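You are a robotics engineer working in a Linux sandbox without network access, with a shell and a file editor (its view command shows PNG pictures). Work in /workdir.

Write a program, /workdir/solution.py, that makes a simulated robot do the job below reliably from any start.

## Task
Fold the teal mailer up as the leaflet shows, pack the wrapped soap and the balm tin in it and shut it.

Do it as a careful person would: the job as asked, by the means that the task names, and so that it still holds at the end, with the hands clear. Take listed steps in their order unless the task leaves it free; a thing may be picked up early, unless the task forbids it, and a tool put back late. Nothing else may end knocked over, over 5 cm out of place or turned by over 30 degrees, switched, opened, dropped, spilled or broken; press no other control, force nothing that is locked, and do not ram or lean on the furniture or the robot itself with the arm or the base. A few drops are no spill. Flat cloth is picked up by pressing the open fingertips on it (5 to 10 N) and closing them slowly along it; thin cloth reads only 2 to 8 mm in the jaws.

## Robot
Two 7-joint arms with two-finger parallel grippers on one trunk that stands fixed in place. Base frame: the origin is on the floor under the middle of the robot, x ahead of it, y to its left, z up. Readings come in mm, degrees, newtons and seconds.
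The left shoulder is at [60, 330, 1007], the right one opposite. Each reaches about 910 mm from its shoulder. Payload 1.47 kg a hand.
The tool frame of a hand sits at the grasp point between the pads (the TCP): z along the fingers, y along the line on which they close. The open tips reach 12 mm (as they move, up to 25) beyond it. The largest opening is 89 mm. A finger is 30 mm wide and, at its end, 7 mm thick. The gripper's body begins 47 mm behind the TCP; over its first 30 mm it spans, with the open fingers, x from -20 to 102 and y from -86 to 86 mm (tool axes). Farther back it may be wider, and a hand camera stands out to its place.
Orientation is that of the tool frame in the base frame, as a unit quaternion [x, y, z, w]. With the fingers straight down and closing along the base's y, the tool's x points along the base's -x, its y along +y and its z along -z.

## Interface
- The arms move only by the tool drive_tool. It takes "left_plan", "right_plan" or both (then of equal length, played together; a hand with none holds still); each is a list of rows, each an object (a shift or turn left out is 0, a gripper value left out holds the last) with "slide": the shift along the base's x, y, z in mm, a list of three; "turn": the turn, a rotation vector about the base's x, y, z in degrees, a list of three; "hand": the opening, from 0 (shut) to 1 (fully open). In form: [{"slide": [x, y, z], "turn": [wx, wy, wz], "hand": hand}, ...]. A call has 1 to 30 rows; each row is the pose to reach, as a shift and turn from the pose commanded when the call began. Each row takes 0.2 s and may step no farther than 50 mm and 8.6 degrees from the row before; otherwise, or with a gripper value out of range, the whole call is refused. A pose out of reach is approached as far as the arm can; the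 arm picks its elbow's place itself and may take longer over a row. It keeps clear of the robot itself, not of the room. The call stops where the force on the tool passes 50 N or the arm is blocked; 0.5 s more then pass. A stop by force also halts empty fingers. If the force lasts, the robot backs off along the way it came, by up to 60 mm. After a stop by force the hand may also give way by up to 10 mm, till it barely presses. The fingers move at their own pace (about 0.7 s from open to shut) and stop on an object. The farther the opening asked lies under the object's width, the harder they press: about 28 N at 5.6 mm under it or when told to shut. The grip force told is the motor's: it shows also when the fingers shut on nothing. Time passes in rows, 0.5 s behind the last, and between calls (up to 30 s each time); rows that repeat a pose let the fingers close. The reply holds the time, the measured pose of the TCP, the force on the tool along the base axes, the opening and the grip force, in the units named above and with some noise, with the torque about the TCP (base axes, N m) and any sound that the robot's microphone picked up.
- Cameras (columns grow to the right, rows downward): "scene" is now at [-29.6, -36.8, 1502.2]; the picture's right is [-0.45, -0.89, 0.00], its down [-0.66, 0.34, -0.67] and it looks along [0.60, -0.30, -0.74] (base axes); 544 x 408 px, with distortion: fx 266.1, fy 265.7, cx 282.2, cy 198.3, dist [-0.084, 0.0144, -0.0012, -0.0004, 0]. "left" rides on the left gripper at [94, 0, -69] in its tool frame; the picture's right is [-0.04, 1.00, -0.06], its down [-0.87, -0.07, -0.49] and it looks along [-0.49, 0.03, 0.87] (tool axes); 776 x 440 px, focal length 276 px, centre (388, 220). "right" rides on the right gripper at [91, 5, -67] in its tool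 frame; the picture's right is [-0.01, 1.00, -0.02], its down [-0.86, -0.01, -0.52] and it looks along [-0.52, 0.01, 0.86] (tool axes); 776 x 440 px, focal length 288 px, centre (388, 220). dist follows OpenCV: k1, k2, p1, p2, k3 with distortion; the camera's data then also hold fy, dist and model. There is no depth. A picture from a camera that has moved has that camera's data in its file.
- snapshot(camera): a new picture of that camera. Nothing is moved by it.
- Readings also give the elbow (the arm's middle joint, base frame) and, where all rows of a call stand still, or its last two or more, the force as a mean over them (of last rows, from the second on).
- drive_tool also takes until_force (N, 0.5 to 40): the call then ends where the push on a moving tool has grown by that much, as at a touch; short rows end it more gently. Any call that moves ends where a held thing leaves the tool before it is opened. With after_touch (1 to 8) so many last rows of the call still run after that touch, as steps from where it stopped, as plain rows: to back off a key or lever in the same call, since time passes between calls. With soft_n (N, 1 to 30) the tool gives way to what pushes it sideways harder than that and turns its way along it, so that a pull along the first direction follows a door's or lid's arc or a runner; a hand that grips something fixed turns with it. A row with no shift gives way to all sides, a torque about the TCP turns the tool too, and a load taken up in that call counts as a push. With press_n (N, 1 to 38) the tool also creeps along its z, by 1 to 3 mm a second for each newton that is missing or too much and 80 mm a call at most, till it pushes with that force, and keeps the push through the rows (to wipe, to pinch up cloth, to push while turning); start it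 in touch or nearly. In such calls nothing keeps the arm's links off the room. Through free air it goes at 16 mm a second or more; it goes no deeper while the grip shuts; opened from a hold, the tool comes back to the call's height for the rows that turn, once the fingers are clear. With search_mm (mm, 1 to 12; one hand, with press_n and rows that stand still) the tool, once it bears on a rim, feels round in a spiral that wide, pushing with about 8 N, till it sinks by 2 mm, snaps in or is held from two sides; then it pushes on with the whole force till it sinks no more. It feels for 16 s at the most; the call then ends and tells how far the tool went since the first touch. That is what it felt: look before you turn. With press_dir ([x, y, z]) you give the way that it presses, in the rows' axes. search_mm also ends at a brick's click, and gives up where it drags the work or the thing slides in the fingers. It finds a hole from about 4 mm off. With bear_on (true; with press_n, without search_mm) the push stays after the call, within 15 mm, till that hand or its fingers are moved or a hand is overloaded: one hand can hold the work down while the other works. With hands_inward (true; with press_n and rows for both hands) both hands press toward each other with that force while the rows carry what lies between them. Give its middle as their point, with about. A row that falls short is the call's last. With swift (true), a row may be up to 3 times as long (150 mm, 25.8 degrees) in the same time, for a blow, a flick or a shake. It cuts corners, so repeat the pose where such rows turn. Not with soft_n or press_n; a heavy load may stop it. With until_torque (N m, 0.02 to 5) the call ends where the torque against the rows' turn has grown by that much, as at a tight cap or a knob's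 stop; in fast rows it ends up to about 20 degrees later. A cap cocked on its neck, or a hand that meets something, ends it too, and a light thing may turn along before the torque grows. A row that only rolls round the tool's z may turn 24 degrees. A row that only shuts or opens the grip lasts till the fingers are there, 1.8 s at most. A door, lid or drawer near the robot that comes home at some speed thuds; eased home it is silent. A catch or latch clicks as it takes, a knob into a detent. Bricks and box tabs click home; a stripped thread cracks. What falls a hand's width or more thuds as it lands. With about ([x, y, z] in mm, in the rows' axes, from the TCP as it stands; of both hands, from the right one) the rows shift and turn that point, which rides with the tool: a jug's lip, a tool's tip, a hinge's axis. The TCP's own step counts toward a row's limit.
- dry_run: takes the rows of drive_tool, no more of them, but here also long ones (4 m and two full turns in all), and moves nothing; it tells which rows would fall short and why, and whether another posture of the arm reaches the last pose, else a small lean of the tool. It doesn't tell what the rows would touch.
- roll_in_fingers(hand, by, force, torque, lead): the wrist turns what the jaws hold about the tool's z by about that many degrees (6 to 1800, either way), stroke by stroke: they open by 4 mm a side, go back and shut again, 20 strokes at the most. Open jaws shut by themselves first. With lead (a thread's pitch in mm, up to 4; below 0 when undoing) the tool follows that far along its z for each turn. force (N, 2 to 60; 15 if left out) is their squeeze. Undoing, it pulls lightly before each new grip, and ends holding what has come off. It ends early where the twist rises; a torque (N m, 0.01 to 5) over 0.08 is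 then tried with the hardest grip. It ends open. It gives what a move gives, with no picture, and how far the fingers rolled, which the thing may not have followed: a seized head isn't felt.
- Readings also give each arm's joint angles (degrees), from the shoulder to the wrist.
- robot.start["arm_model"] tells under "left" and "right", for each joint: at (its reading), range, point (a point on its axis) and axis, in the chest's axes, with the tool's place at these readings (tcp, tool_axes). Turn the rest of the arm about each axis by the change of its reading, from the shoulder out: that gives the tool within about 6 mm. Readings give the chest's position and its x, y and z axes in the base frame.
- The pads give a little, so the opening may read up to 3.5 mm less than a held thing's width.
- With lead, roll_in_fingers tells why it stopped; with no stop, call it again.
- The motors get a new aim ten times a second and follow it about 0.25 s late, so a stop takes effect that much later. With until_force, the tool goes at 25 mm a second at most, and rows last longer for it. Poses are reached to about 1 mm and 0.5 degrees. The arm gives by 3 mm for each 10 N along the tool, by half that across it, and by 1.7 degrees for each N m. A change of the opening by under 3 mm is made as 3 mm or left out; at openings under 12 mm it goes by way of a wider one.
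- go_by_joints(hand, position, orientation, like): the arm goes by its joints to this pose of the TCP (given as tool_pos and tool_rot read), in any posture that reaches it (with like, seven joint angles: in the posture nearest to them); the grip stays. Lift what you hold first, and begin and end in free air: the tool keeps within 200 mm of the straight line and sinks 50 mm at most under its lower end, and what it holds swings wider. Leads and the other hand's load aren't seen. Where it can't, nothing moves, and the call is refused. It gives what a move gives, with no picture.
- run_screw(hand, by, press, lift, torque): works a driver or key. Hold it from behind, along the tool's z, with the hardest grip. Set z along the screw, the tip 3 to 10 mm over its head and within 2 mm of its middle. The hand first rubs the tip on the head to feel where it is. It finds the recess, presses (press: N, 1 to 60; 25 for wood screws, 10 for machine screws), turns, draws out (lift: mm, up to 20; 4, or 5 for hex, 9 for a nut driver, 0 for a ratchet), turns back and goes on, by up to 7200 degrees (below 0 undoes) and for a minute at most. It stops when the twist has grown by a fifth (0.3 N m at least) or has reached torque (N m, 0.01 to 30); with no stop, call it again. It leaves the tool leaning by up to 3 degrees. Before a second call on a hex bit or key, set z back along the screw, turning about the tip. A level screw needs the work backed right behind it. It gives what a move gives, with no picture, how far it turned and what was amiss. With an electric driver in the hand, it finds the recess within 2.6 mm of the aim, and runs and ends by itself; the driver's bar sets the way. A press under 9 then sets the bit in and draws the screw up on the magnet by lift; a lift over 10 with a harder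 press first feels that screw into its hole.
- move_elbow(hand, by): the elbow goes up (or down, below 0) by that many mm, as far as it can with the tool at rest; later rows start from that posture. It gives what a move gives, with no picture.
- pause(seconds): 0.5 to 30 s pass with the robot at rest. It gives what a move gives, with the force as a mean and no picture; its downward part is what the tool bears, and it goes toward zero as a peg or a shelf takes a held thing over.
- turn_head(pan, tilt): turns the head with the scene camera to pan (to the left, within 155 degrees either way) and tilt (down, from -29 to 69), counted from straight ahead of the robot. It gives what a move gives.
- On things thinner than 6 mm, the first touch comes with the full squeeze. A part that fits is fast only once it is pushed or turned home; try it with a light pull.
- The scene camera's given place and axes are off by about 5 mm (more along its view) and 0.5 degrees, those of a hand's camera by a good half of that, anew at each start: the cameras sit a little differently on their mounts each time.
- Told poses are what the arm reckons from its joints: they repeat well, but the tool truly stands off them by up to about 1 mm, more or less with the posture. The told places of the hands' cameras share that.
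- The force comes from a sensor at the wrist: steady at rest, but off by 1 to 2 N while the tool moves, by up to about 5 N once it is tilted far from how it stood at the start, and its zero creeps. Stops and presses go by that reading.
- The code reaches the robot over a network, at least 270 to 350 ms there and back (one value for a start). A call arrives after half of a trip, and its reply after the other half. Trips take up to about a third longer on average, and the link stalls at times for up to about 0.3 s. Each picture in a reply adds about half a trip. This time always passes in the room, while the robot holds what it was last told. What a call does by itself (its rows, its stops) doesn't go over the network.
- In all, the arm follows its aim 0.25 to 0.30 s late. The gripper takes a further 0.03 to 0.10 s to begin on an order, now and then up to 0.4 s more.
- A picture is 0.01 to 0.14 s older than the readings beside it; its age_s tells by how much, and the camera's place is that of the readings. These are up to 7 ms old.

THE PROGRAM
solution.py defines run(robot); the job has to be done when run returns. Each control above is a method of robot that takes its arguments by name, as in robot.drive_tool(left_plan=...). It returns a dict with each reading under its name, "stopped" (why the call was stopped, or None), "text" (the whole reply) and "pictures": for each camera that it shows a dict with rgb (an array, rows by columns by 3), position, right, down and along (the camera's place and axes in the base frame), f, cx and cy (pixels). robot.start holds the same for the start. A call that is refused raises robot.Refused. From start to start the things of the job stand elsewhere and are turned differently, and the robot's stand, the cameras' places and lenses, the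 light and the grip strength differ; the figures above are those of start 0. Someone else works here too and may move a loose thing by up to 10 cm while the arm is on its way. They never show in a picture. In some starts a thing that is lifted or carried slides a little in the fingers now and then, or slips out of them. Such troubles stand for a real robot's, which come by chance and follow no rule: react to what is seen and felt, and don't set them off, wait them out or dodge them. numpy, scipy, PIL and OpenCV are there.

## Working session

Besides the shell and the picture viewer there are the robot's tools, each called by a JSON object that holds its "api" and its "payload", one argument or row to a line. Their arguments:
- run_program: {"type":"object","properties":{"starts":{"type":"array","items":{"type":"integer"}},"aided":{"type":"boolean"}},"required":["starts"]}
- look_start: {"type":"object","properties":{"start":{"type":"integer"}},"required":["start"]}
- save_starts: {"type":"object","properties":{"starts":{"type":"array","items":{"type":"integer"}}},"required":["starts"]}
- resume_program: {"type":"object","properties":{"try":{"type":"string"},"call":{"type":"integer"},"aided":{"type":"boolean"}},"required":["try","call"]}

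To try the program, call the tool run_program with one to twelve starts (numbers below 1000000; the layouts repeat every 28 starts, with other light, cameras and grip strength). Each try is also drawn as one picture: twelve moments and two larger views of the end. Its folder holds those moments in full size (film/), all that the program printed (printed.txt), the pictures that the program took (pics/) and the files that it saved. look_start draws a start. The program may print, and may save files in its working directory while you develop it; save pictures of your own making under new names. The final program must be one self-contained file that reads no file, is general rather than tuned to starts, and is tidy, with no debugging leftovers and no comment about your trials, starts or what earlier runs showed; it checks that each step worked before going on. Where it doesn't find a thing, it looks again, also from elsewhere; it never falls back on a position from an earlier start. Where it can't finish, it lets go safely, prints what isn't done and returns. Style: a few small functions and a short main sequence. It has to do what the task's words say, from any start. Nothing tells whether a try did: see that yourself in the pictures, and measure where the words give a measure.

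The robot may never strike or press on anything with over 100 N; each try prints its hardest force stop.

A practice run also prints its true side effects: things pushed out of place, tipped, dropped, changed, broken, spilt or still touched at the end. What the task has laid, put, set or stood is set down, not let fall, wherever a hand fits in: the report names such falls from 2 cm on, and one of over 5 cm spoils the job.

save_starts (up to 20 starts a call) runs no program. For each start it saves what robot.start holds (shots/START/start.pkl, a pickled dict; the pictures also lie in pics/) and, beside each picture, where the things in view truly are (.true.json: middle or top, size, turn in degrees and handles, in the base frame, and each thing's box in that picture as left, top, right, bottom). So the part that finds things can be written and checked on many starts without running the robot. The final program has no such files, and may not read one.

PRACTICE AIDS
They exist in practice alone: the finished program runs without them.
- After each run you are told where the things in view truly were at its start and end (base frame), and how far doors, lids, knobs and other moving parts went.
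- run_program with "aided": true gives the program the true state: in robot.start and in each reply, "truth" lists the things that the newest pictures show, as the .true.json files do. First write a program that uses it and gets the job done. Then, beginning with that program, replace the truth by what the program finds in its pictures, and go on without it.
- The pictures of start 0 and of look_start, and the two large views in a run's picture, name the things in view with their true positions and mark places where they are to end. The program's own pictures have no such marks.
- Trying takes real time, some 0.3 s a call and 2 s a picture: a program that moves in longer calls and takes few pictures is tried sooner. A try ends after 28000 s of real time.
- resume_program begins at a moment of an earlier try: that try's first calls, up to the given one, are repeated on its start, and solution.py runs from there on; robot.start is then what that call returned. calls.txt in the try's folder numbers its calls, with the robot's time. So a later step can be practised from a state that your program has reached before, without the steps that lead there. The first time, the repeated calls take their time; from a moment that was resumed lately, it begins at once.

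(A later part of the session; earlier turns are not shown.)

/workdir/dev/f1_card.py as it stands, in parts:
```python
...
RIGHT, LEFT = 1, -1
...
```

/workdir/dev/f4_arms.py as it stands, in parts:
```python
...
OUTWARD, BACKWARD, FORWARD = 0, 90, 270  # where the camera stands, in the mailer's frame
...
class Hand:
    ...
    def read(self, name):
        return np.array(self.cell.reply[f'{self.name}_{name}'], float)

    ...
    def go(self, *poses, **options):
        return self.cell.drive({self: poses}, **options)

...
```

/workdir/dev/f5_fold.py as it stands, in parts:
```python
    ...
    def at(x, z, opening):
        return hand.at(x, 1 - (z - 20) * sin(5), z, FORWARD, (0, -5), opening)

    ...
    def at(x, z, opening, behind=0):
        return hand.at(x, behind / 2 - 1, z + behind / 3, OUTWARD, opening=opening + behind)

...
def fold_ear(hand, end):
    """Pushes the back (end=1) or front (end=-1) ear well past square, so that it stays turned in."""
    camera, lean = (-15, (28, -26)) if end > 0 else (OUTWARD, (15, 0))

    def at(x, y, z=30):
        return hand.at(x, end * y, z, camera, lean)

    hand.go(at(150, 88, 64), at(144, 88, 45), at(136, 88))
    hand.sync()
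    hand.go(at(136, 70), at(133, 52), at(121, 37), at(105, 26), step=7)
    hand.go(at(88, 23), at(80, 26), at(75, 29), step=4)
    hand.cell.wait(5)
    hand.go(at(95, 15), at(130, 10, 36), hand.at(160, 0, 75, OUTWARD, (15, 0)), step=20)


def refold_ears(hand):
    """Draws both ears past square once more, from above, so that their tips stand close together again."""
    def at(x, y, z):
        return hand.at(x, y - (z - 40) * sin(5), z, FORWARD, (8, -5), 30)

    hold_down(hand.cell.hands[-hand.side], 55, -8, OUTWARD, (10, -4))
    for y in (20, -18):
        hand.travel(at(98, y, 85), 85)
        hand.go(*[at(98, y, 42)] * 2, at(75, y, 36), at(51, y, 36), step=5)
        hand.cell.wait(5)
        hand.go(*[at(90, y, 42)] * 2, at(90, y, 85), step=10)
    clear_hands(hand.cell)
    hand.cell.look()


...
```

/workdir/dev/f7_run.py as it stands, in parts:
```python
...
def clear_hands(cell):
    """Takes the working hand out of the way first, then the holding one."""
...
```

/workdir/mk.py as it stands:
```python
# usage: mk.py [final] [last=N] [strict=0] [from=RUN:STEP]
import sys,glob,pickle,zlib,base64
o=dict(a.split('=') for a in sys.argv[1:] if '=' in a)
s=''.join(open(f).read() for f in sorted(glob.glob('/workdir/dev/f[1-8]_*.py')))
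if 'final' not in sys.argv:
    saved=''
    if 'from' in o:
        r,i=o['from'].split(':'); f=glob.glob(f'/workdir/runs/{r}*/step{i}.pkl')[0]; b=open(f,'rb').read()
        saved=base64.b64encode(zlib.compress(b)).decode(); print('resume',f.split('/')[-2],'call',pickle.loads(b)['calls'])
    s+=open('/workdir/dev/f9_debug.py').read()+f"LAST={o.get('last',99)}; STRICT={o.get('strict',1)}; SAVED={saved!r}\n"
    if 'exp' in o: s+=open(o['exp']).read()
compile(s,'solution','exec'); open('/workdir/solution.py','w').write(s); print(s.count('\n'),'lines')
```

{"api": "resume_program", "payload": {
  "try": "107_start137",
  "call": 282,
  "aided": true
}}

```text
start 137: the program ran to its end; ended at 1000 s after 128 calls; force stops 0; side effects: gift box right side is still touched; gift box right inner is still touched; picture: runs/110_start137/film.png
truly, at the start (base frame, mm): teal mailer middle [426.0, -178.0, 734.0], turned -9.0 degrees; wrapped soap middle [329.0, -422.0, 742.0], turned -90.0 degrees; teal mailer inside top [427.0, -174.0, 736.0], turned -9.0 degrees; balm tin middle [429.0, -355.0, 742.0], turned 171.0 degrees; teal mailer lid middle [454.0, -9.0, 734.0], turned to -0.0 degrees (shut 90.0, open 0.0); teal mailer tuck flap middle [468.0, 70.0, 734.0], turned to -0.0 degrees (shut 90.0, open 0.0); teal mailer back wall middle [441.0, -93.0, 734.0], turned to -0.0 degrees (shut 90.0, open 0.0); teal mailer right lid wing middle [557.0, -26.0, 734.0], turned to 0.0 degrees (shut 90.0, open 0.0); teal mailer front wall middle [412.0, -262.0, 734.0], turned to 0.0 degrees (shut 90.0, open 0.0); teal mailer right front ear middle [526.0, -280.0, 734.0], turned to -0.0 degrees (shut 90.0, open 0.0); teal mailer left lid wing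 middle [352.0, 8.0, 734.0], turned to 0.0 degrees (shut 90.0, open 0.0); teal mailer right back ear middle [554.0, -113.0, 734.0], turned to 0.0 degrees (shut 90.0, open 0.0); teal mailer left back ear middle [327.0, -75.0, 734.0], turned to 0.0 degrees (shut 90.0, open 0.0); scrap tin middle [444.0, 173.0, 747.0], turned -113.0 degrees; teal mailer left front ear middle [299.0, -242.0, 734.0], turned to -0.0 degrees (shut 90.0, open 0.0); knurled top nut middle [487.0, 332.0, 870.0], turned -97.0 degrees
truly, at the end (base frame, mm): teal mailer middle [525.0, -116.0, 735.0], turned -100.0 degrees; wrapped soap middle [329.0, -422.0, 742.0], turned -90.0 degrees; teal mailer inside top [529.0, -117.0, 736.0], turned -100.0 degrees; balm tin middle [429.0, -356.0, 742.0], turned 171.0 degrees; teal mailer right wall top middle [509.0, -205.0, 794.0], turned to 89.5 degrees (shut 90.0, open 0.0); teal mailer right inner wall middle [510.0, -202.0, 765.0], turned to 91.0 degrees (shut 90.0, open 0.0); teal mailer right outer wall middle [508.0, -208.0, 764.0], turned to 89.9 degrees (shut 90.0, open 0.0); teal mailer right front ear middle [478.0, -200.0, 762.0], turned to 89.5 degrees (shut 90.0, open 0.0); teal mailer right back ear middle [540.0, -211.0, 763.0], turned to 89.5 degrees (shut 90.0, open 0.0); teal mailer right lid wing middle [565.0, -229.0, 849.0], turned to 1.3 degrees (shut 90.0, open 0.0); teal mailer front wall middle [470.0, -106.0, 764.0], turned to 90.8 degrees (shut 90.0, open 0.0); teal mailer back wall middle [581.0, -127.0, 764.0], turned to 89.2 degrees (shut 90.0, open 0.0); teal mailer lid middle [583.0, -127.0, 848.0], turned to -1.3 degrees (shut 90.0, open 0.0); teal mailer left lid wing middle [602.0, -25.0, 849.0], turned to 0.0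 degrees (shut 90.0, open 0.0); teal mailer left wall top middle [541.0, -28.0, 794.0], turned to 88.5 degrees (shut 90.0, open 0.0); teal mailer left inner wall middle [540.0, -31.0, 765.0], turned to 90.8 degrees (shut 90.0, open 0.0)
truly, parts that move: teal mailer lid turns from 90 (shut) to 0 (open) degrees: -0 at the start, -4.4 to -0 on the way, -1.3 at the end; teal mailer tuck flap turns from 90 (shut) to 0 (open) degrees: -0 at the start, -0 to -0 on the way, -0 at the end; teal mailer back wall turns from 90 (shut) to 0 (open) degrees: -0 at the start, -0 to 90.8 on the way, 89.2 at the end; teal mailer right lid wing turns from 90 (shut) to 0 (open) degrees: 0 at the start, 0 to 1.3 on the way, 1.3 at the end; teal mailer front wall turns from 90 (shut) to 0 (open) degrees: 0 at the start, 0 to 92 on the way, 90.8 at the end; teal mailer right front ear turns from 90 (shut) to 0 (open) degrees: -0 at the start, -0 to 135 on the way, 89.5 at the end; teal mailer left lid wing turns from 90 (shut) to 0 (open) degrees: 0 at the start, 0 to 0 on the way, 0 at the end; teal mailer right back ear turns from 90 (shut) to 0 (open) degrees: 0 at the start, 0 to 127.4 on the way, 89.5 at the end
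True bw=70 fw=74 lfe=79 rbe=73 rfe=78 row=46 D[0, 0, 0] -0
tips [96.9, -4.9, 70.1]
[525.9, -122.9, -100.1]
END 12 #310 bw=89 fw=91 lbe=90 lfe=90 liw=91 low=90 lwt=88 rbe=90 rfe=90 riw=91 row=90 rwt=90 D[1,-1,1] 0
```

```bash
cd /workdir; sed -n '1,/== 11 /p' $(ls -d runs/*start137 | tail -1)/log.txt | sed 's/ q\[[^]]*\]//' | grep -v "park/\|travel/rise" | cut -c1-150 | head -42
```

```text
== 9 raise the left outer wall call 189
  look195 [524.7,-122.8,732.4,-102.1]  c0.05 |  D[0,1,0] 0
#201 692s hold_down/travel:723 l[55.1,-7.9,17.8] F[-0.6,0.3,0.1] o0  D[0,1,0] 0
#202 696s hold_down/touch:712 l[55.1,-7.5,6.5] F[-0.4,0.5,1.2] o0  D[0,1,0] 0
#203 699s refold_ears/hold_down:965 l[54.0,-5.0,5.0] F[-0.9,-0.9,29.9] o0  D[1,4,0] 0
#204 700s refold_ears/hold_down:966 l[54.0,-5.0,5.0] F[-0.6,-2.2,31.5] o0  D[1,4,0] 0
#205 703s refold_ears/travel:723 r[98.3,15.3,85.3] F[-0.4,-0.4,0.5] o30 H[0,-2,32]  D[1,4,0] 0
#206 708s hold_aloft/refold_ears:1175 r[50.4,20.5,36.4] F[0.6,-0.3,0.0] o30 H[0,-2,32] rbe=127 D[1,4,0] 0
#207 714s hold_aloft/refold_ears:1176 H[-1,-2,32]  D[1,4,0] 0
#208 717s hold_aloft/refold_ears:1177 r[90.0,16.6,85.3] F[-0.5,0.1,0.5] o30 H[0,-2,31] rbe=75 D[1,4,0] 0
#209 719s refold_ears/travel:723 r[97.8,-21.7,85.0] F[-0.7,-0.1,0.5] o30 H[-1,-2,32]  D[1,4,0] 0
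#210 724s hold_aloft/refold_ears:1175 r[51.0,-18.0,36.3] F[0.5,-0.2,0.4] o30 H[0,-2,31] rfe=135 D[1,4,0] 0
#211 730s hold_aloft/refold_ears:1176 H[-1,-2,31]  D[1,4,0] 0
#212 733s hold_aloft/refold_ears:1177 r[89.3,-20.9,84.1] F[0.2,-0.5,0.5] o30 H[-1,-2,31] rfe=80 D[1,4,0] 0
  look217 [523.1,-121.0,732.4,-101.5]  c0.08 |  D[0,2,0] 1
#221 750s hold_ears/travel:723 r[96.7,-3.3,70.0] F[0.0,-0.2,0.6] o21  D[0,2,0] 1
#222 755s hold_aloft/hold_ears:975 r[89.7,1.0,19.8] F[-0.9,0.4,1.6] o3 fw=71 rbe=87 rfe=87 D[-2,1,1] 1
#223 758s raise_side/hold_aloft:1193 r[89.7,0.6,67.1] F[-0.5,-0.2,0.0] o3  D[-2,0,46] 1 t1
  look225 [520.6,-119.4,779.4,-100.5] rfe:78/88 rbe:76/87 c0.05 |  D[-1,2,-2] -1 t1
#229 770s raise_side/travel:723 l[243.4,-8.3,-16.9] F[-0.4,0.3,0.3] o0 H[-1,0,0]  D[-1,2,-2] -1 t1
#230 773s checked/raise_side:1227 l[227.8,-7.5,-17.0] F[2.2,0.3,0.1] o0 H[2,0,0] rbe=90 rfe=91 D[3,3,-2] -1 t1
#231 780s checked/raise_side:1228 l[167.6,-8.2,86.0] F[2.0,0.2,1.7] o0 H[2,0,-2] liw=13 low=47 lwt=14 D[4,2,-3] 0 t2
#232 786s checked/raise_side:1228 l[75.6,-8.2,96.6] F[1.5,0.2,1.1] o0 H[1,0,-1] lbe=106 lfe=109 low=96 D[2,2,-1] 0
#233 792s checked/raise_side:1229 H[1,0,-1] H[2,0,1]  D[2,2,-1] 0
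#234 795s checked/raise_side:1230 l[220.4,-8.2,94.3] F[-0.1,0.3,-0.2] o0 H[-1,0,0] lfe=79 liw=1 low=54 lwt=1 D[1,4,0] -1
  look235 [521.8,-122.1,779.4,-101.1] rfe:78/90 rbe:76/90 lwt:11/1 c0.04 |  D[-1,2,-1] 0 t1
== 10 lock the right inner wall call 238
#240 805s withdraw/let_go:1038 r[88.4,1.7,-26.4] F[-0.6,-0.4,0.7] o3  D[-1,2,-46] 0
#241 807s let_go/grip:707 r[88.5,1.5,20.0] F[-0.4,-0.6,0.2] o22 rbe=79 rfe=80 D[-1,2,0] 0
  look248 [523.1,-120.4,732.4,-101.0] liw:-8/1 c0.09 |  D[0,1,0] -0
#252 829s hold_upright/travel:723 l[99.1,1.3,67.5] F[-0.1,0.3,0.4] o55  D[0,1,0] -0
#253 832s hold_upright/touch:712 l[99.1,1.3,60.2] F[-0.3,0.1,1.5] o55  D[0,2,0] -0
#254 872s lock_side/hold_upright:990 l[88.7,2.0,46.4] F[0.3,-0.8,10.2] o13 bw=91 fw=92 lbe=89 lfe=90 l=-4 D[0,2,0] -0
#255 874s lock_side/hold_upright:993 l[89.4,0.4,47.5] F[-0.4,0.2,4.8] o21 fw=89 D[0,2,0] -0
  look255 [523.8,-119.5,732.4,-101.3] fw:75/89 lfe:80/89 lbe:79/89 lwt:9/1 liw:-6/1 c0.10 |  D[1,1,0] 0
  look257 [523.8,-119.4,732.4,-101.3] fw:75/89 lfe:79/89 lbe:80/89 lwt:10/1 liw:-6/1 c0.10 | bw=90 fw=89 lbe=89 lfe=89 low=53 l=-4 rbe=75 rfe=80 row=4
#260 879s lock_side/tip_inner_wall:1252 r[242.6,-12.1,60.9] F[-0.5,-0.3,1.0] o0 H[0,0,5]  D[1,1,0] 0
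#261 886s lock_side/tip_inner_wall:1254 r[121.1,-14.9,104.8] F[0.1,-0.7,1.0] o0 H[0,1,5] rfe=89 riw=2 row=82 rwt=3 D[1,1,1] 0
#262 887s lock_side/tip_inner_wall:1254 r[117.2,-15.0,105.0] F[0.2,-0.5,0.7] o0 H[0,0,6] rbe=89 D[1,1,1] 0
#263 892s lock_side/tip_inner_wall:1255 r[77.6,-12.0,66.3] F[0.1,0.1,2.8] o46 H[0,0,5] riw=12 row=90 rwt=74 D[1,1,0] 0
#264 895s lock_side/roll_inner_wall:1270 r[74.4,-10.9,45.8] F[-0.2,-1.8,3.5] o46 H[0,0,5] riw=14 rwt=100 D[1,1,0] 0
#265 899s roll_inner_wall/rock_walls:1003 l[88.6,-1.5,48.0] F[0.7,-0.5,4.9] o21  D[1,1,0] 0
```

```bash
cd /workdir; python3 - <<'E'
p='dev/f5_fold.py'; s=open(p).read()
s=s.replace("    camera, lean = (-15, (28, -26)) if end > 0 else (OUTWARD, (15, 0))\n","    camera, lean, last = (-15, (28, -26), 70) if end > 0 else (OUTWARD, (15, 0), 75)\n")
s=s.replace("hand.go(at(88, 23), at(80, 26), at(75, 29), step=4)","hand.go(at(88, 23), at(80, 26), at(last, 29), step=4)")
s=s.replace("    for y in (20, -18):\n","    for last, y in ((44, 23), (51, -18)):\n").replace("at(75, y, 36), at(51, y, 36)","at(75, y, 36), at(last, y, 36)")
open(p,'w').write(s)
E
grep -h "fold_ear:\|^== [678] \|hold_ears" runs/101_start123/log.txt | sed 's/ q\[[^]]*\]//' | grep "be=\|==" | cut -c1-150
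cat > dev/x_drop.py <<'E'
def experiment(cell):
    global raise_side
    real = raise_side
    def raise_side(cell, side):
        if side == RIGHT: clear_hands(cell)
        return real(cell, side)
    return True
E
python3 mk.py last=12 from=101_start123:6 exp=dev/x_drop.py
```

```text
== 6 turn in the left ears call 106
#124 309s fold_ears/fold_ear:1161 l[105.4,25.6,29.6] F[1.4,0.8,-0.5] o0 H[-1,-3,32] bw=92 lbe=88 D[0,0,1] 1
#125 312s fold_ears/fold_ear:1162 l[75.0,28.3,30.2] F[1.1,-0.1,0.3] o0 H[-1,-3,32] bw=78 lbe=133 D[0,0,1] 1
#127 321s fold_ears/fold_ear:1164 l[159.7,-0.2,75.1] F[0.3,0.4,-0.3] o0 H[0,-3,33] lbe=77 D[1,0,1] 1
== 7 turn in the right ears call 136
#146 366s hold_aloft/hold_ears:974 l[89.4,1.3,21.1] F[0.0,-0.1,2.2] o3 lbe=89 lfe=89 D[2,1,1] 1
#155 384s fold_ears/fold_ear:1161 r[105.6,25.8,30.1] F[1.4,0.5,0.6] o0 H[1,0,-1] lfe=91 rbe=86 D[-4,-3,-1] -3 t1
#156 387s fold_ears/fold_ear:1162 r[75.3,28.5,30.0] F[0.8,-0.2,0.2] o0 H[1,1,0] rbe=128 D[-3,0,0] 0
#158 395s fold_ears/fold_ear:1164 r[161.3,0.2,75.1] F[0.0,0.2,0.1] o0 H[0,0,0] rbe=74 D[-3,0,-1] -1
== 8 raise the right outer wall call 167
#195 485s hold_aloft/hold_ears:974 r[89.6,0.4,21.5] F[-1.5,0.2,2.8] o3 rbe=87 rfe=87 row=46 D[-3,0,1] -0
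resume 101_start123 call 106
1809 lines
```

```bash
cd /workdir; ls; ls dev; cat mk.py; wc -l dev/f*_*.py; head -c 1500 solution.py
```

```text
dev
lg.sh
ln.sh
mk.py
mk.sh
mont.py
pics
pp.sh
runs
shots
solution.py
start0
sub.py
base0.py
base1.py
base2.py
coll.py
d2.py
d3.py
d4.py
d5.py
d6.py
det.py
e1.py
e_roll.py
elbow.py
elbow_plan.py
f1_card.py
f2_sight.py
f3_table.py
f4_arms.py
f5_fold.py
f6_pack.py
f7_run.py
f9_debug.py
final_089.py
final_099.py
final_107.py
g1.py
g3.py
g4.py
g6.py
g7.py
kin.py
margins.py
model.py
off.py
p1.py
p2.py
p4.py
p5.py
peek.py
peek2.py
st.py
steps.py
v_lean.py
v_room.py
v_up.py
vis.py
ways.pkl
x_curl.py
x_drop.py
x_ears.py
x_hold.py
x_peek.py
x_seat.py
# usage: mk.py [final] [last=N] [strict=0] [from=RUN:STEP]
import sys,glob,pickle,zlib,base64
o=dict(a.split('=') for a in sys.argv[1:] if '=' in a)
s=''.join(open(f).read() for f in sorted(glob.glob('/workdir/dev/f[1-8]_*.py')))
if 'final' not in sys.argv:
    saved=''
    if 'from' in o:
        r,i=o['from'].split(':'); f=glob.glob(f'/workdir/runs/{r}*/step{i}.pkl')[0]; b=open(f,'rb').read()
        saved=base64.b64encode(zlib.compress(b)).decode(); print('resume',f.split('/')[-2],'call',pickle.loads(b)['calls'])
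    s+=open('/workdir/dev/f9_debug.py').read()+f"LAST={o.get('last',99)}; STRICT={o.get('strict',1)}; SAVED={saved!r}\n"
    if 'exp' in o: s+=open(o['exp']).read()
compile(s,'solution','exec'); open('/workdir/solution.py','w').write(s); print(s.count('\n'),'lines')
   152 dev/f1_card.py
   212 dev/f2_sight.py
   205 dev/f3_table.py
   290 dev/f4_arms.py
   482 dev/f5_fold.py
   303 dev/f6_pack.py
    68 dev/f7_run.py
    89 dev/f9_debug.py
  1630 dev/final_089.py
  1669 dev/final_099.py
  1694 dev/final_107.py
  6794 total
"""Folds the teal mailer, packs the soap and the balm tin in it and shuts it.

Lengths are in mm, angles in degrees. The mailer's own frame has its origin on the table under the
middle of the floor panel, X along the long side, Y towards the lid and z up. A side, or the hand
that works on it, is RIGHT (+1) or LEFT (-1); moves are written for the right one and mirrored.
"""
import itertools
import re
from collections import namedtuple
from contextlib import suppress
from functools import partial

import cv2
import numpy as np
from scipy import ndimage, sparse
from scipy.sparse.csgraph import dijkstra
from scipy.spatial import cKDTree
from scipy.spatial.transform import Rotation

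RIGHT, LEFT = 1, -1
HAND = {RIGHT: 'right', LEFT: 'left'}


class Failed(Exception):
    """A step could not be done."""


class Slipped(Failed):
    """What a hand held is gone."""


def cos(angle):
    return np.cos(np.radians(angle))


def sin(angle):
    return np.sin(np.radians(angle))


def heading(vectors):
    return np.degrees(np.arctan2(vectors[..., 1], vectors[..., 0]))


def wrapped(angle, near=0, period=360):
    return near + (angle - near + period / 2) % period - period / 2


def turn(x, y, z):
    """The matrix of a rotation vector."""
    return cv2.Rodrigues(np.radians([x, y, z]))[0]


def unit(vectors):
    return vectors / (np.linalg.norm(vectors, axis=-1, keepdims=True) + 1e-9)


def grid(xs, ys, z):
    """A table of points at one height: x runs down its rows, y along them."""
   
```

{"api": "resume_program", "payload": {
  "try": "101_start123",
  "call": 106,
  "aided": true
}}

```text
start 123: the program ran to its end; ended at 801 s after 216 calls; force stops 0; side effects: gift box right side is still touched; gift box right inner is still touched; picture: runs/111_start123/film.png
truly, at the start (base frame, mm): teal mailer middle [416.0, -54.0, 749.0], turned -61.0 degrees; wrapped soap middle [678.0, -199.0, 756.0], turned 153.0 degrees; teal mailer inside top [420.0, -52.0, 750.0], turned -61.0 degrees; balm tin middle [646.0, -386.0, 757.0], turned 66.0 degrees; teal mailer right front ear middle [398.0, -196.0, 749.0], turned to -0.0 degrees (shut 90.0, open 0.0); teal mailer left outer wall middle [357.0, 53.0, 749.0], turned to -0.0 degrees (shut 90.0, open 0.0); teal mailer left wall top middle [341.0, 82.0, 749.0], turned to 0.0 degrees (shut 90.0, open 0.0); teal mailer left back ear middle [435.0, 87.0, 749.0], turned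 to 0.0 degrees (shut 90.0, open 0.0); teal mailer right inner wall middle [508.0, -219.0, 749.0], turned to 0.0 degrees (shut 90.0, open 0.0); teal mailer left inner wall middle [325.0, 110.0, 749.0], turned to 0.0 degrees (shut 90.0, open 0.0); teal mailer right wall top middle [492.0, -191.0, 749.0], turned to 0.0 degrees (shut 90.0, open 0.0); teal mailer left front ear middle [287.0, 5.0, 749.0], turned to -0.0 degrees (shut 90.0, open 0.0); teal mailer back wall middle [492.0, -12.0, 749.0], turned to -0.0 degrees (shut 90.0, open 0.0); teal mailer right outer wall middle [476.0, -162.0, 749.0], turned to -0.0 degrees (shut 90.0, open 0.0); teal mailer front wall middle [341.0, -96.0, 749.0], turned to 0.0 degrees (shut 90.0, open 0.0); teal mailer left lid wing middle [516.0, 119.0, 749.0], turned to 0.0 degrees (shut 90.0, open 0.0)
truly, at the end (base frame, mm): teal mailer middle [466.0, -29.0, 749.0], turned -93.0 degrees; teal mailer inside top [470.0, -29.0, 750.0], turned -93.0 degrees; balm tin middle [646.0, -386.0, 757.0], turned 66.0 degrees; teal mailer right wall top middle [460.0, -119.0, 808.0], turned to 89.2 degrees (shut 90.0, open 0.0); teal mailer right inner wall middle [461.0, -116.0, 779.0], turned to 91.2 degrees (shut 90.0, open 0.0); teal mailer right outer wall middle [460.0, -122.0, 778.0], turned to 89.6 degrees (shut 90.0, open 0.0); teal mailer right front ear middle [429.0, -117.0, 777.0], turned to 89.5 degrees (shut 90.0, open 0.0); teal mailer right back ear middle [492.0, -121.0, 777.0], turned to 89.5 degrees (shut 90.0, open 0.0); teal mailer right lid wing middle [518.0, -136.0, 863.0], turned to 1.3 degrees (shut 90.0, open 0.0); teal mailer front wall middle [410.0, -26.0, 778.0], turned to 90.6 degrees (shut 90.0, open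 0.0); teal mailer back wall middle [523.0, -32.0, 778.0], turned to 89.2 degrees (shut 90.0, open 0.0); teal mailer lid middle [525.0, -32.0, 863.0], turned to -1.4 degrees (shut 90.0, open 0.0); teal mailer left lid wing middle [531.0, 71.0, 863.0], turned to 0.0 degrees (shut 90.0, open 0.0); teal mailer left wall top middle [471.0, 61.0, 808.0], turned to 92.2 degrees (shut 90.0, open 0.0); teal mailer left inner wall middle [471.0, 57.0, 778.0], turned to 87.1 degrees (shut 90.0, open 0.0); teal mailer left front ear middle [440.0, 63.0, 777.0], turned to 89.5 degrees (shut 90.0, open 0.0)
truly, parts that move: teal mailer right front ear turns from 90 (shut) to 0 (open) degrees: -0 at the start, -7.4 to 134.8 on the way, 89.5 at the end; teal mailer left outer wall turns from 90 (shut) to 0 (open) degrees: -0 at the start, -0 to 95.3 on the way, 89.5 at the end; teal mailer left wall top turns from 90 (shut) to 0 (open) degrees: 0 at the start, -0.3 to 99.4 on the way, 92.2 at the end; teal mailer left back ear turns from 90 (shut) to 0 (open) degrees: 0 at the start, -5.4 to 140.4 on the way, 89.5 at the end; teal mailer right inner wall turns from 90 (shut) to 0 (open) degrees: 0 at the start, 0 to 108.5 on the way, 91.2 at the end; teal mailer left inner wall turns from 90 (shut) to 0 (open) degrees: 0 at the start, 0 to 109.6 on the way, 87.1 at the end; teal mailer right wall top turns from 90 (shut) to 0 (open) degrees: 0 at the start, 0 to 99.7 on the way, 89.2 at the end; teal mailer left front ear turns from 90 (shut) to 0 (open) degrees: -0 at the start, -7.4 to 137.7 on the way, 89.5 at the end
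END 12 #322 bw=89 fw=91 lbe=90 lfe=90 liw=87 low=90 lwt=92 rbe=90 rfe=90 riw=91 row=90 rwt=89 D[-1,-1,1] 1
```

```bash
cd /workdir; cat dev/x_drop.py; sed 's/ q\[[^]]*\]//' runs/111_start123/log.txt | grep -v "park/\|travel/rise" | cut -c1-230 | head -90
```

```text
def experiment(cell):
    global raise_side
    real = raise_side
    def raise_side(cell, side):
        if side == RIGHT: clear_hands(cell)
        return real(cell, side)
    return True
== 6 turn in the left ears call 107
  look110 [413.4,-26.4,746.5,-83.6]  c0.01 |  D[1,0,1] 1
#116 287s hold_down/travel:723 r[54.7,-8.6,17.7] F[-0.2,0.1,0.5] o0 fw=82 D[1,0,1] 1
#117 291s hold_down/touch:712 r[55.0,-7.9,5.7] F[0.1,0.0,0.6] o0  D[1,0,1] 1
#118 294s fold_ears/hold_down:965 r[55.0,-7.6,4.3] F[-1.3,-2.2,30.2] o0  D[1,1,1] 1
#119 295s fold_ears/hold_down:966 r[55.0,-7.5,4.3] F[-0.5,-1.4,31.7] o0  D[1,1,1] 1
  look121 [413.7,-25.9,746.5,-83.6]  c0.02 |  D[1,0,1] 1
#124 307s fold_ears/fold_ear:1159 l[135.3,88.0,29.5] F[0.6,0.4,-0.2] o0 H[-1,-1,31]  D[1,0,1] 1
#125 310s fold_ears/fold_ear:1161 l[105.8,25.8,30.1] F[1.6,1.1,-0.2] o0 H[-1,-1,32] bw=92 lbe=88 D[1,0,1] 1
#126 314s fold_ears/fold_ear:1162 l[71.5,28.9,30.5] F[1.3,-0.1,-0.1] o0 H[0,-1,32] bw=77 lbe=137 D[1,0,1] 1
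#127 320s fold_ears/fold_ear:1163 H[0,-1,32]  D[1,0,1] 1
#128 323s fold_ears/fold_ear:1164 l[160.5,0.2,75.0] F[0.4,0.4,-0.4] o0 H[0,-1,32] lbe=80 D[1,0,1] 1
#129 325s fold_ears/fold_ear:1159 l[136.5,-88.0,30.1] F[0.5,0.4,0.1] o0 H[-1,-1,32]  D[1,0,1] 1
#130 328s fold_ears/fold_ear:1161 l[105.1,-26.0,30.3] F[1.1,0.0,-0.1] o0 H[0,-1,32] lfe=90 D[1,0,1] 1
#131 331s fold_ears/fold_ear:1162 l[75.0,-29.3,30.1] F[1.1,0.7,-0.1] o0 H[0,-1,32] fw=79 lfe=138 D[1,0,1] 1
#132 337s fold_ears/fold_ear:1163 H[0,-1,32]  D[1,0,1] 1
#133 339s fold_ears/fold_ear:1164 l[160.9,0.4,75.2] F[0.5,0.6,0.2] o0 H[0,-1,31] lfe=80 D[1,0,1] 1
  look133 [413.3,-26.2,746.5,-83.5]  c0.03 |  D[1,1,1] 0
== 7 turn in the right ears call 137
  look142 [411.4,-29.1,746.5,-83.5]  c0.03 |  D[0,0,1] -0
#146 363s hold_ears/travel:723 l[97.7,-3.2,69.7] F[0.3,0.3,0.1] o21  D[0,0,1] -0
#147 368s hold_aloft/hold_ears:975 l[90.0,0.4,20.1] F[-0.1,0.5,0.6] o3 lbe=89 lfe=89 D[1,-1,1] 1
#148 371s fold_ears/hold_aloft:1193 l[90.0,0.9,66.7] F[0.4,0.3,-0.4] o3  D[1,0,47] 1
#149 374s hold_aloft/shift_box:1030 r[171.0,19.3,124.7] F[-0.4,0.4,0.0] o0 l[83.0,74.6,20.0] F[0.1,0.5,-0.7] o3 q[32,12,2,126,-5,37,-145]  D[6,59,0] -8
  look151 [470.3,-29.5,793.5,-92.4] lfe:82/90 c0.13 |  D[-1,0,0] -1
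#155 382s fold_ears/fold_ear:1159 r[136.0,88.0,30.6] F[0.2,-0.1,0.4] o0 H[0,0,-1]  D[-1,0,0] -1
#156 385s fold_ears/fold_ear:1161 r[105.5,25.6,29.8] F[1.2,0.5,0.4] o0 H[1,0,-1] lfe=92 rbe=88 D[-3,-3,0] -3
#157 389s fold_ears/fold_ear:1162 r[69.9,28.2,29.9] F[0.8,-0.3,0.7] o0 H[1,1,-1] rbe=135 D[-1,1,0] 0
#158 394s fold_ears/fold_ear:1163 H[1,1,0]  D[-1,1,0] 0
#159 398s fold_ears/fold_ear:1164 r[160.6,0.1,75.1] F[-0.3,0.3,0.2] o0 H[0,0,0] rbe=78 D[-1,1,0] 0
#160 399s fold_ears/fold_ear:1159 r[136.3,-88.1,29.4] F[-0.2,0.0,0.2] o0 H[0,0,0]  D[-1,1,0] 0
#161 403s fold_ears/fold_ear:1161 r[105.1,-25.9,30.3] F[1.2,-0.5,0.0] o0 H[2,1,0] rfe=92 D[-2,3,0] 1
#162 406s fold_ears/fold_ear:1162 r[74.6,-28.8,31.0] F[0.8,0.4,0.1] o0 H[1,0,0] rfe=135 D[-1,0,0] -1
#163 412s fold_ears/fold_ear:1163 H[1,0,0]  D[-1,-1,0] -1
#164 414s fold_ears/fold_ear:1164 r[160.6,-0.2,75.9] F[-0.6,0.2,0.0] o0 H[0,1,0] rfe=78 D[-1,0,0] -1
  look164 [469.8,-28.9,793.4,-92.5] lfe:82/90 c0.10 |  D[-1,0,0] -0
== 8 raise the right outer wall call 168
#170 424s withdraw/let_go:1038 l[90.4,2.2,-26.6] F[0.2,0.2,1.7] o3  D[-1,1,-46] -0
#171 426s let_go/grip:707 l[90.4,2.3,19.8] F[0.3,0.5,0.3] o22 lbe=80 lfe=80 D[-1,1,1] -0
  look178 [470.7,-28.9,746.4,-92.6] lbe:87/80 c0.18 |  D[-1,0,1] -0
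#184 446s hold_down/travel:723 r[55.4,-8.8,17.6] F[-0.1,-0.1,0.4] o0  D[-1,0,1] -0
#185 450s hold_down/touch:712 r[55.6,-8.3,5.9] F[-0.4,-0.1,1.3] o0  D[-1,0,1] -0
#186 453s refold_ears/hold_down:965 r[55.1,-7.7,4.6] F[-0.5,-1.1,30.8] o0  D[-1,0,1] -0
#187 455s refold_ears/hold_down:966 r[55.2,-7.7,4.5] F[-0.1,-1.1,31.1] o0  D[-1,0,1] -0
#188 457s refold_ears/travel:723 l[98.0,19.0,85.1] F[0.5,0.6,0.2] o30 H[0,-1,31]  D[-1,0,1] -0
#189 462s hold_aloft/refold_ears:1175 l[44.3,22.9,37.0] F[0.9,0.5,0.1] o30 H[0,-1,31] bw=75 lbe=140 D[-1,0,1] -0
#190 468s hold_aloft/refold_ears:1176 H[0,-1,31]  D[-1,0,1] -0
#191 472s hold_aloft/refold_ears:1177 l[90.2,18.9,85.6] F[0.5,0.9,0.1] o30 H[0,-1,31] bw=70 lbe=83 D[-1,0,1] -0
#192 473s refold_ears/travel:723 l[98.0,-22.5,85.0] F[0.2,0.6,0.3] o30 H[0,-1,31]  D[-1,0,1] -0
#193 478s hold_aloft/refold_ears:1175 l[51.2,-16.8,36.6] F[0.9,0.8,0.0] o30 H[0,-1,32] lfe=131 D[-1,0,1] -0
#194 484s hold_aloft/refold_ears:1176 H[0,-1,31]  D[-1,0,1] -0
#195 487s hold_aloft/refold_ears:1177 l[90.0,-21.3,85.7] F[0.2,0.8,0.0] o30 H[0,-1,32] fw=75 lfe=80 D[-1,0,1] -0
  look200 [468.0,-31.1,746.4,-92.7]  c0.10 |  D[-1,0,1] -0
#204 502s hold_ears/travel:723 l[96.9,-3.3,69.8] F[0.3,0.8,0.0] o21  D[-1,0,1] -0
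#205 507s hold_aloft/hold_ears:975 l[89.6,1.6,20.8] F[0.1,0.6,0.1] o3 lbe=88 lfe=87 D[2,0,1] 1
#206 509s raise_side/hold_aloft:1193 l[90.4,1.3,67.9] F[0.1,0.7,-0.6] o3  D[1,0,47] 1 t1
  look208 [467.2,-31.2,793.5,-92.6] lfe:70/88 c0.10 |  D[1,1,-1] 1 t1
#212 522s raise_side/travel:723 r[242.9,-7.9,-17.2] F[-0.5,0.1,0.2] o0 H[0,1,0]  D[1,1,-1] 1 t1
#213 524s raise_side/raise_side:1227 r[228.2,-8.5,-17.4] F[2.2,0.1,0.5] o0 H[3,1,0] lbe=92 lfe=92 D[-3,1,-1] 1 t1
#214 531s raise_side/raise_side:1228 r[167.2,-8.2,85.3] F[1.2,0.0,1.3] o0 H[2,1,-1] riw=11 row=50 rwt=12 D[-3,0,-2] -0 t1
#215 537s raise_side/raise_side:1228 r[75.7,-8.3,96.6] F[2.0,-0.2,1.4] o0 H[2,1,-1] rbe=104 rfe=108 row=95 rwt=15 D[-2,-1,0] -0
#216 544s raise_side/raise_side:1229 H[2,0,1] H[2,1,-1]  D[-2,-1,0] -0
#217 546s raise_side/raise_side:1230 r[220.9,-8.1,95.0] F[-0.3,0.2,-0.1] o0 H[0,0,0] riw=1 row=53 rwt=1 D[-1,-1,0] -0
  look218 [465.7,-30.0,793.5,-93.1] rwt:12/1 lfe:68/91 c0.09 |  D[0,0,0] 0
== 9 raise the left outer wall call 221
#223 557s withdraw/let_go:1038 l[88.6,3.0,-26.0] F[-0.4,0.4,0.9] o3  D[1,0,-46] 0
#224 559s let_go/grip:707 l[88.8,3.1,20.7] F[0.1,0.7,0.1] o22 lbe=83 lfe=80 D[1,0,1] 0
  look229 [466.1,-31.9,746.5,-93.1] rwt:11/1 riw:-6/1 lfe:68/80 c0.06 |  D[-1,0,1] 0
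#233 573s hold_ears/travel:723 r[96.6,-3.3,69.6] F[-0.2,0.2,0.7] o21  D[-1,0,1] 0
#234 578s hold_aloft/hold_ears:975 r[89.1,1.5,20.7] F[-0.9,0.0,3.2] o4 rbe=84 rfe=84 row=46 D[-7,2,1] -1
#235 580s raise_side/hold_aloft:1193 r[90.0,0.8,66.6] F[0.0,-0.1,-0.2] o3 rbe=87 rfe=87 D[-3,0,45] 0 t1
  look237 [464.5,-29.7,793.4,-92.0] rfe:76/87 rwt:11/1 lfe:68/80 c0.19 |  D[-1,1,-2] -1 t1
#241 588s raise_side/travel:723 l[243.4,-8.0,-16.9] F[0.0,0.4,0.3] o0 H[0,0,0]  D[-1,0,-2] -1 t1
#242 591s raise_side/raise_side:1227 l[227.4,-8.0,-17.6] F[2.6,0.3,0.0] o0 H[2,0,0] rbe=91 rfe=91 D[4,1,-3] -1 t1
#243 598s raise_side/raise_side:1228 l[167.1,-7.9,85.6] F[1.5,0.2,1.0] o0 H[2,0,-1] liw=11 low=48 lwt=12 D[5,1,-3] -1 t1
#244 603s raise_side/raise_side:1228 l[75.4,-8.1,96.4] F[1.8,0.3,1.0] o0 H[2,0,-1] lbe=104 lfe=108 low=95 D[4,1,-2] -1
#245 610s raise_side/raise_side:1229 H[2,0,-1] H[2,0,1]  D[3,1,-2] -1
#246 613s raise_side/raise_side:1230 l[219.7,-8.3,94.7] F[0.3,0.5,-0.1] o0 H[0,0,0] lfe=80 liw=1 low=53 lwt=1 D[2,1,-1] -1
  look247 [465.2,-32.8,793.4,-92.6] rfe:75/91 rwt:11/1 lfe:68/80 lwt:13/1 c0.30 |  D[-1,0,-2] -0 t1
== 10 lock the right inner wall call 250
#252 623s withdraw/let_go:1038 r[88.8,1.2,-25.6] F[0.1,0.7,2.7] o3  D[-2,1,-46] -0
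#253 625s let_go/grip:707 r[88.9,1.2,20.0] F[-0.1,0.1,0.4] o22 rbe=79 rfe=79 D[-2,1,1] -0
  look260 [465.0,-31.9,746.4,-93.0] rbe:88/78 rwt:9/1 riw:-6/1 lfe:67/80 liw:-7/1 c0.08 |  D[-1,1,1] -0
#264 646s hold_upright/travel:723 l[99.1,1.8,68.0] F[0.0,0.3,-0.2] o56  D[-1,1,1] -0
#265 649s hold_upright/touch:712 l[99.1,2.1,61.2] F[0.2,-0.3,0.6] o56  D[-1,1,1] -0
#266 674s lock_side/hold_upright:990 l[88.5,1.3,45.6] F[0.8,-1.5,10.6] o10 bw=92 fw=92 lbe=95 lfe=89 l=-6 D[-1,1,1] -0
#267 676s lock_side/hold_upright:993 l[89.3,-0.8,47.2] F[-0.4,-0.5,4.8] o19 fw=89 D[-1,1,1] -0
  look267 [465.4,-31.7,746.4,-93.1] fw:77/89 rwt:9/1 riw:-6/1 lfe:67/88 liw:-7/1 c0.07 | bw=90 D[-1,1,1] 0
  look269 [465.5,-31.6,746.4,-93.1] fw:77/89 rwt:9/1 riw:-6/1 lfe:67/88 liw:-7/1 c0.06 | bw=90 fw=89 lbe=94 lfe=88 low=53 l=-4 rbe=78 rfe=78 row=45 D[-1,1,1] 0
#272 681s lock_side/tip_inner_wall:1252 r[242.9,-11.7,59.6] F[0.0,0.4,0.1] o0 H[0,-1,6] l=-3 D[-1,1,1] 0
```

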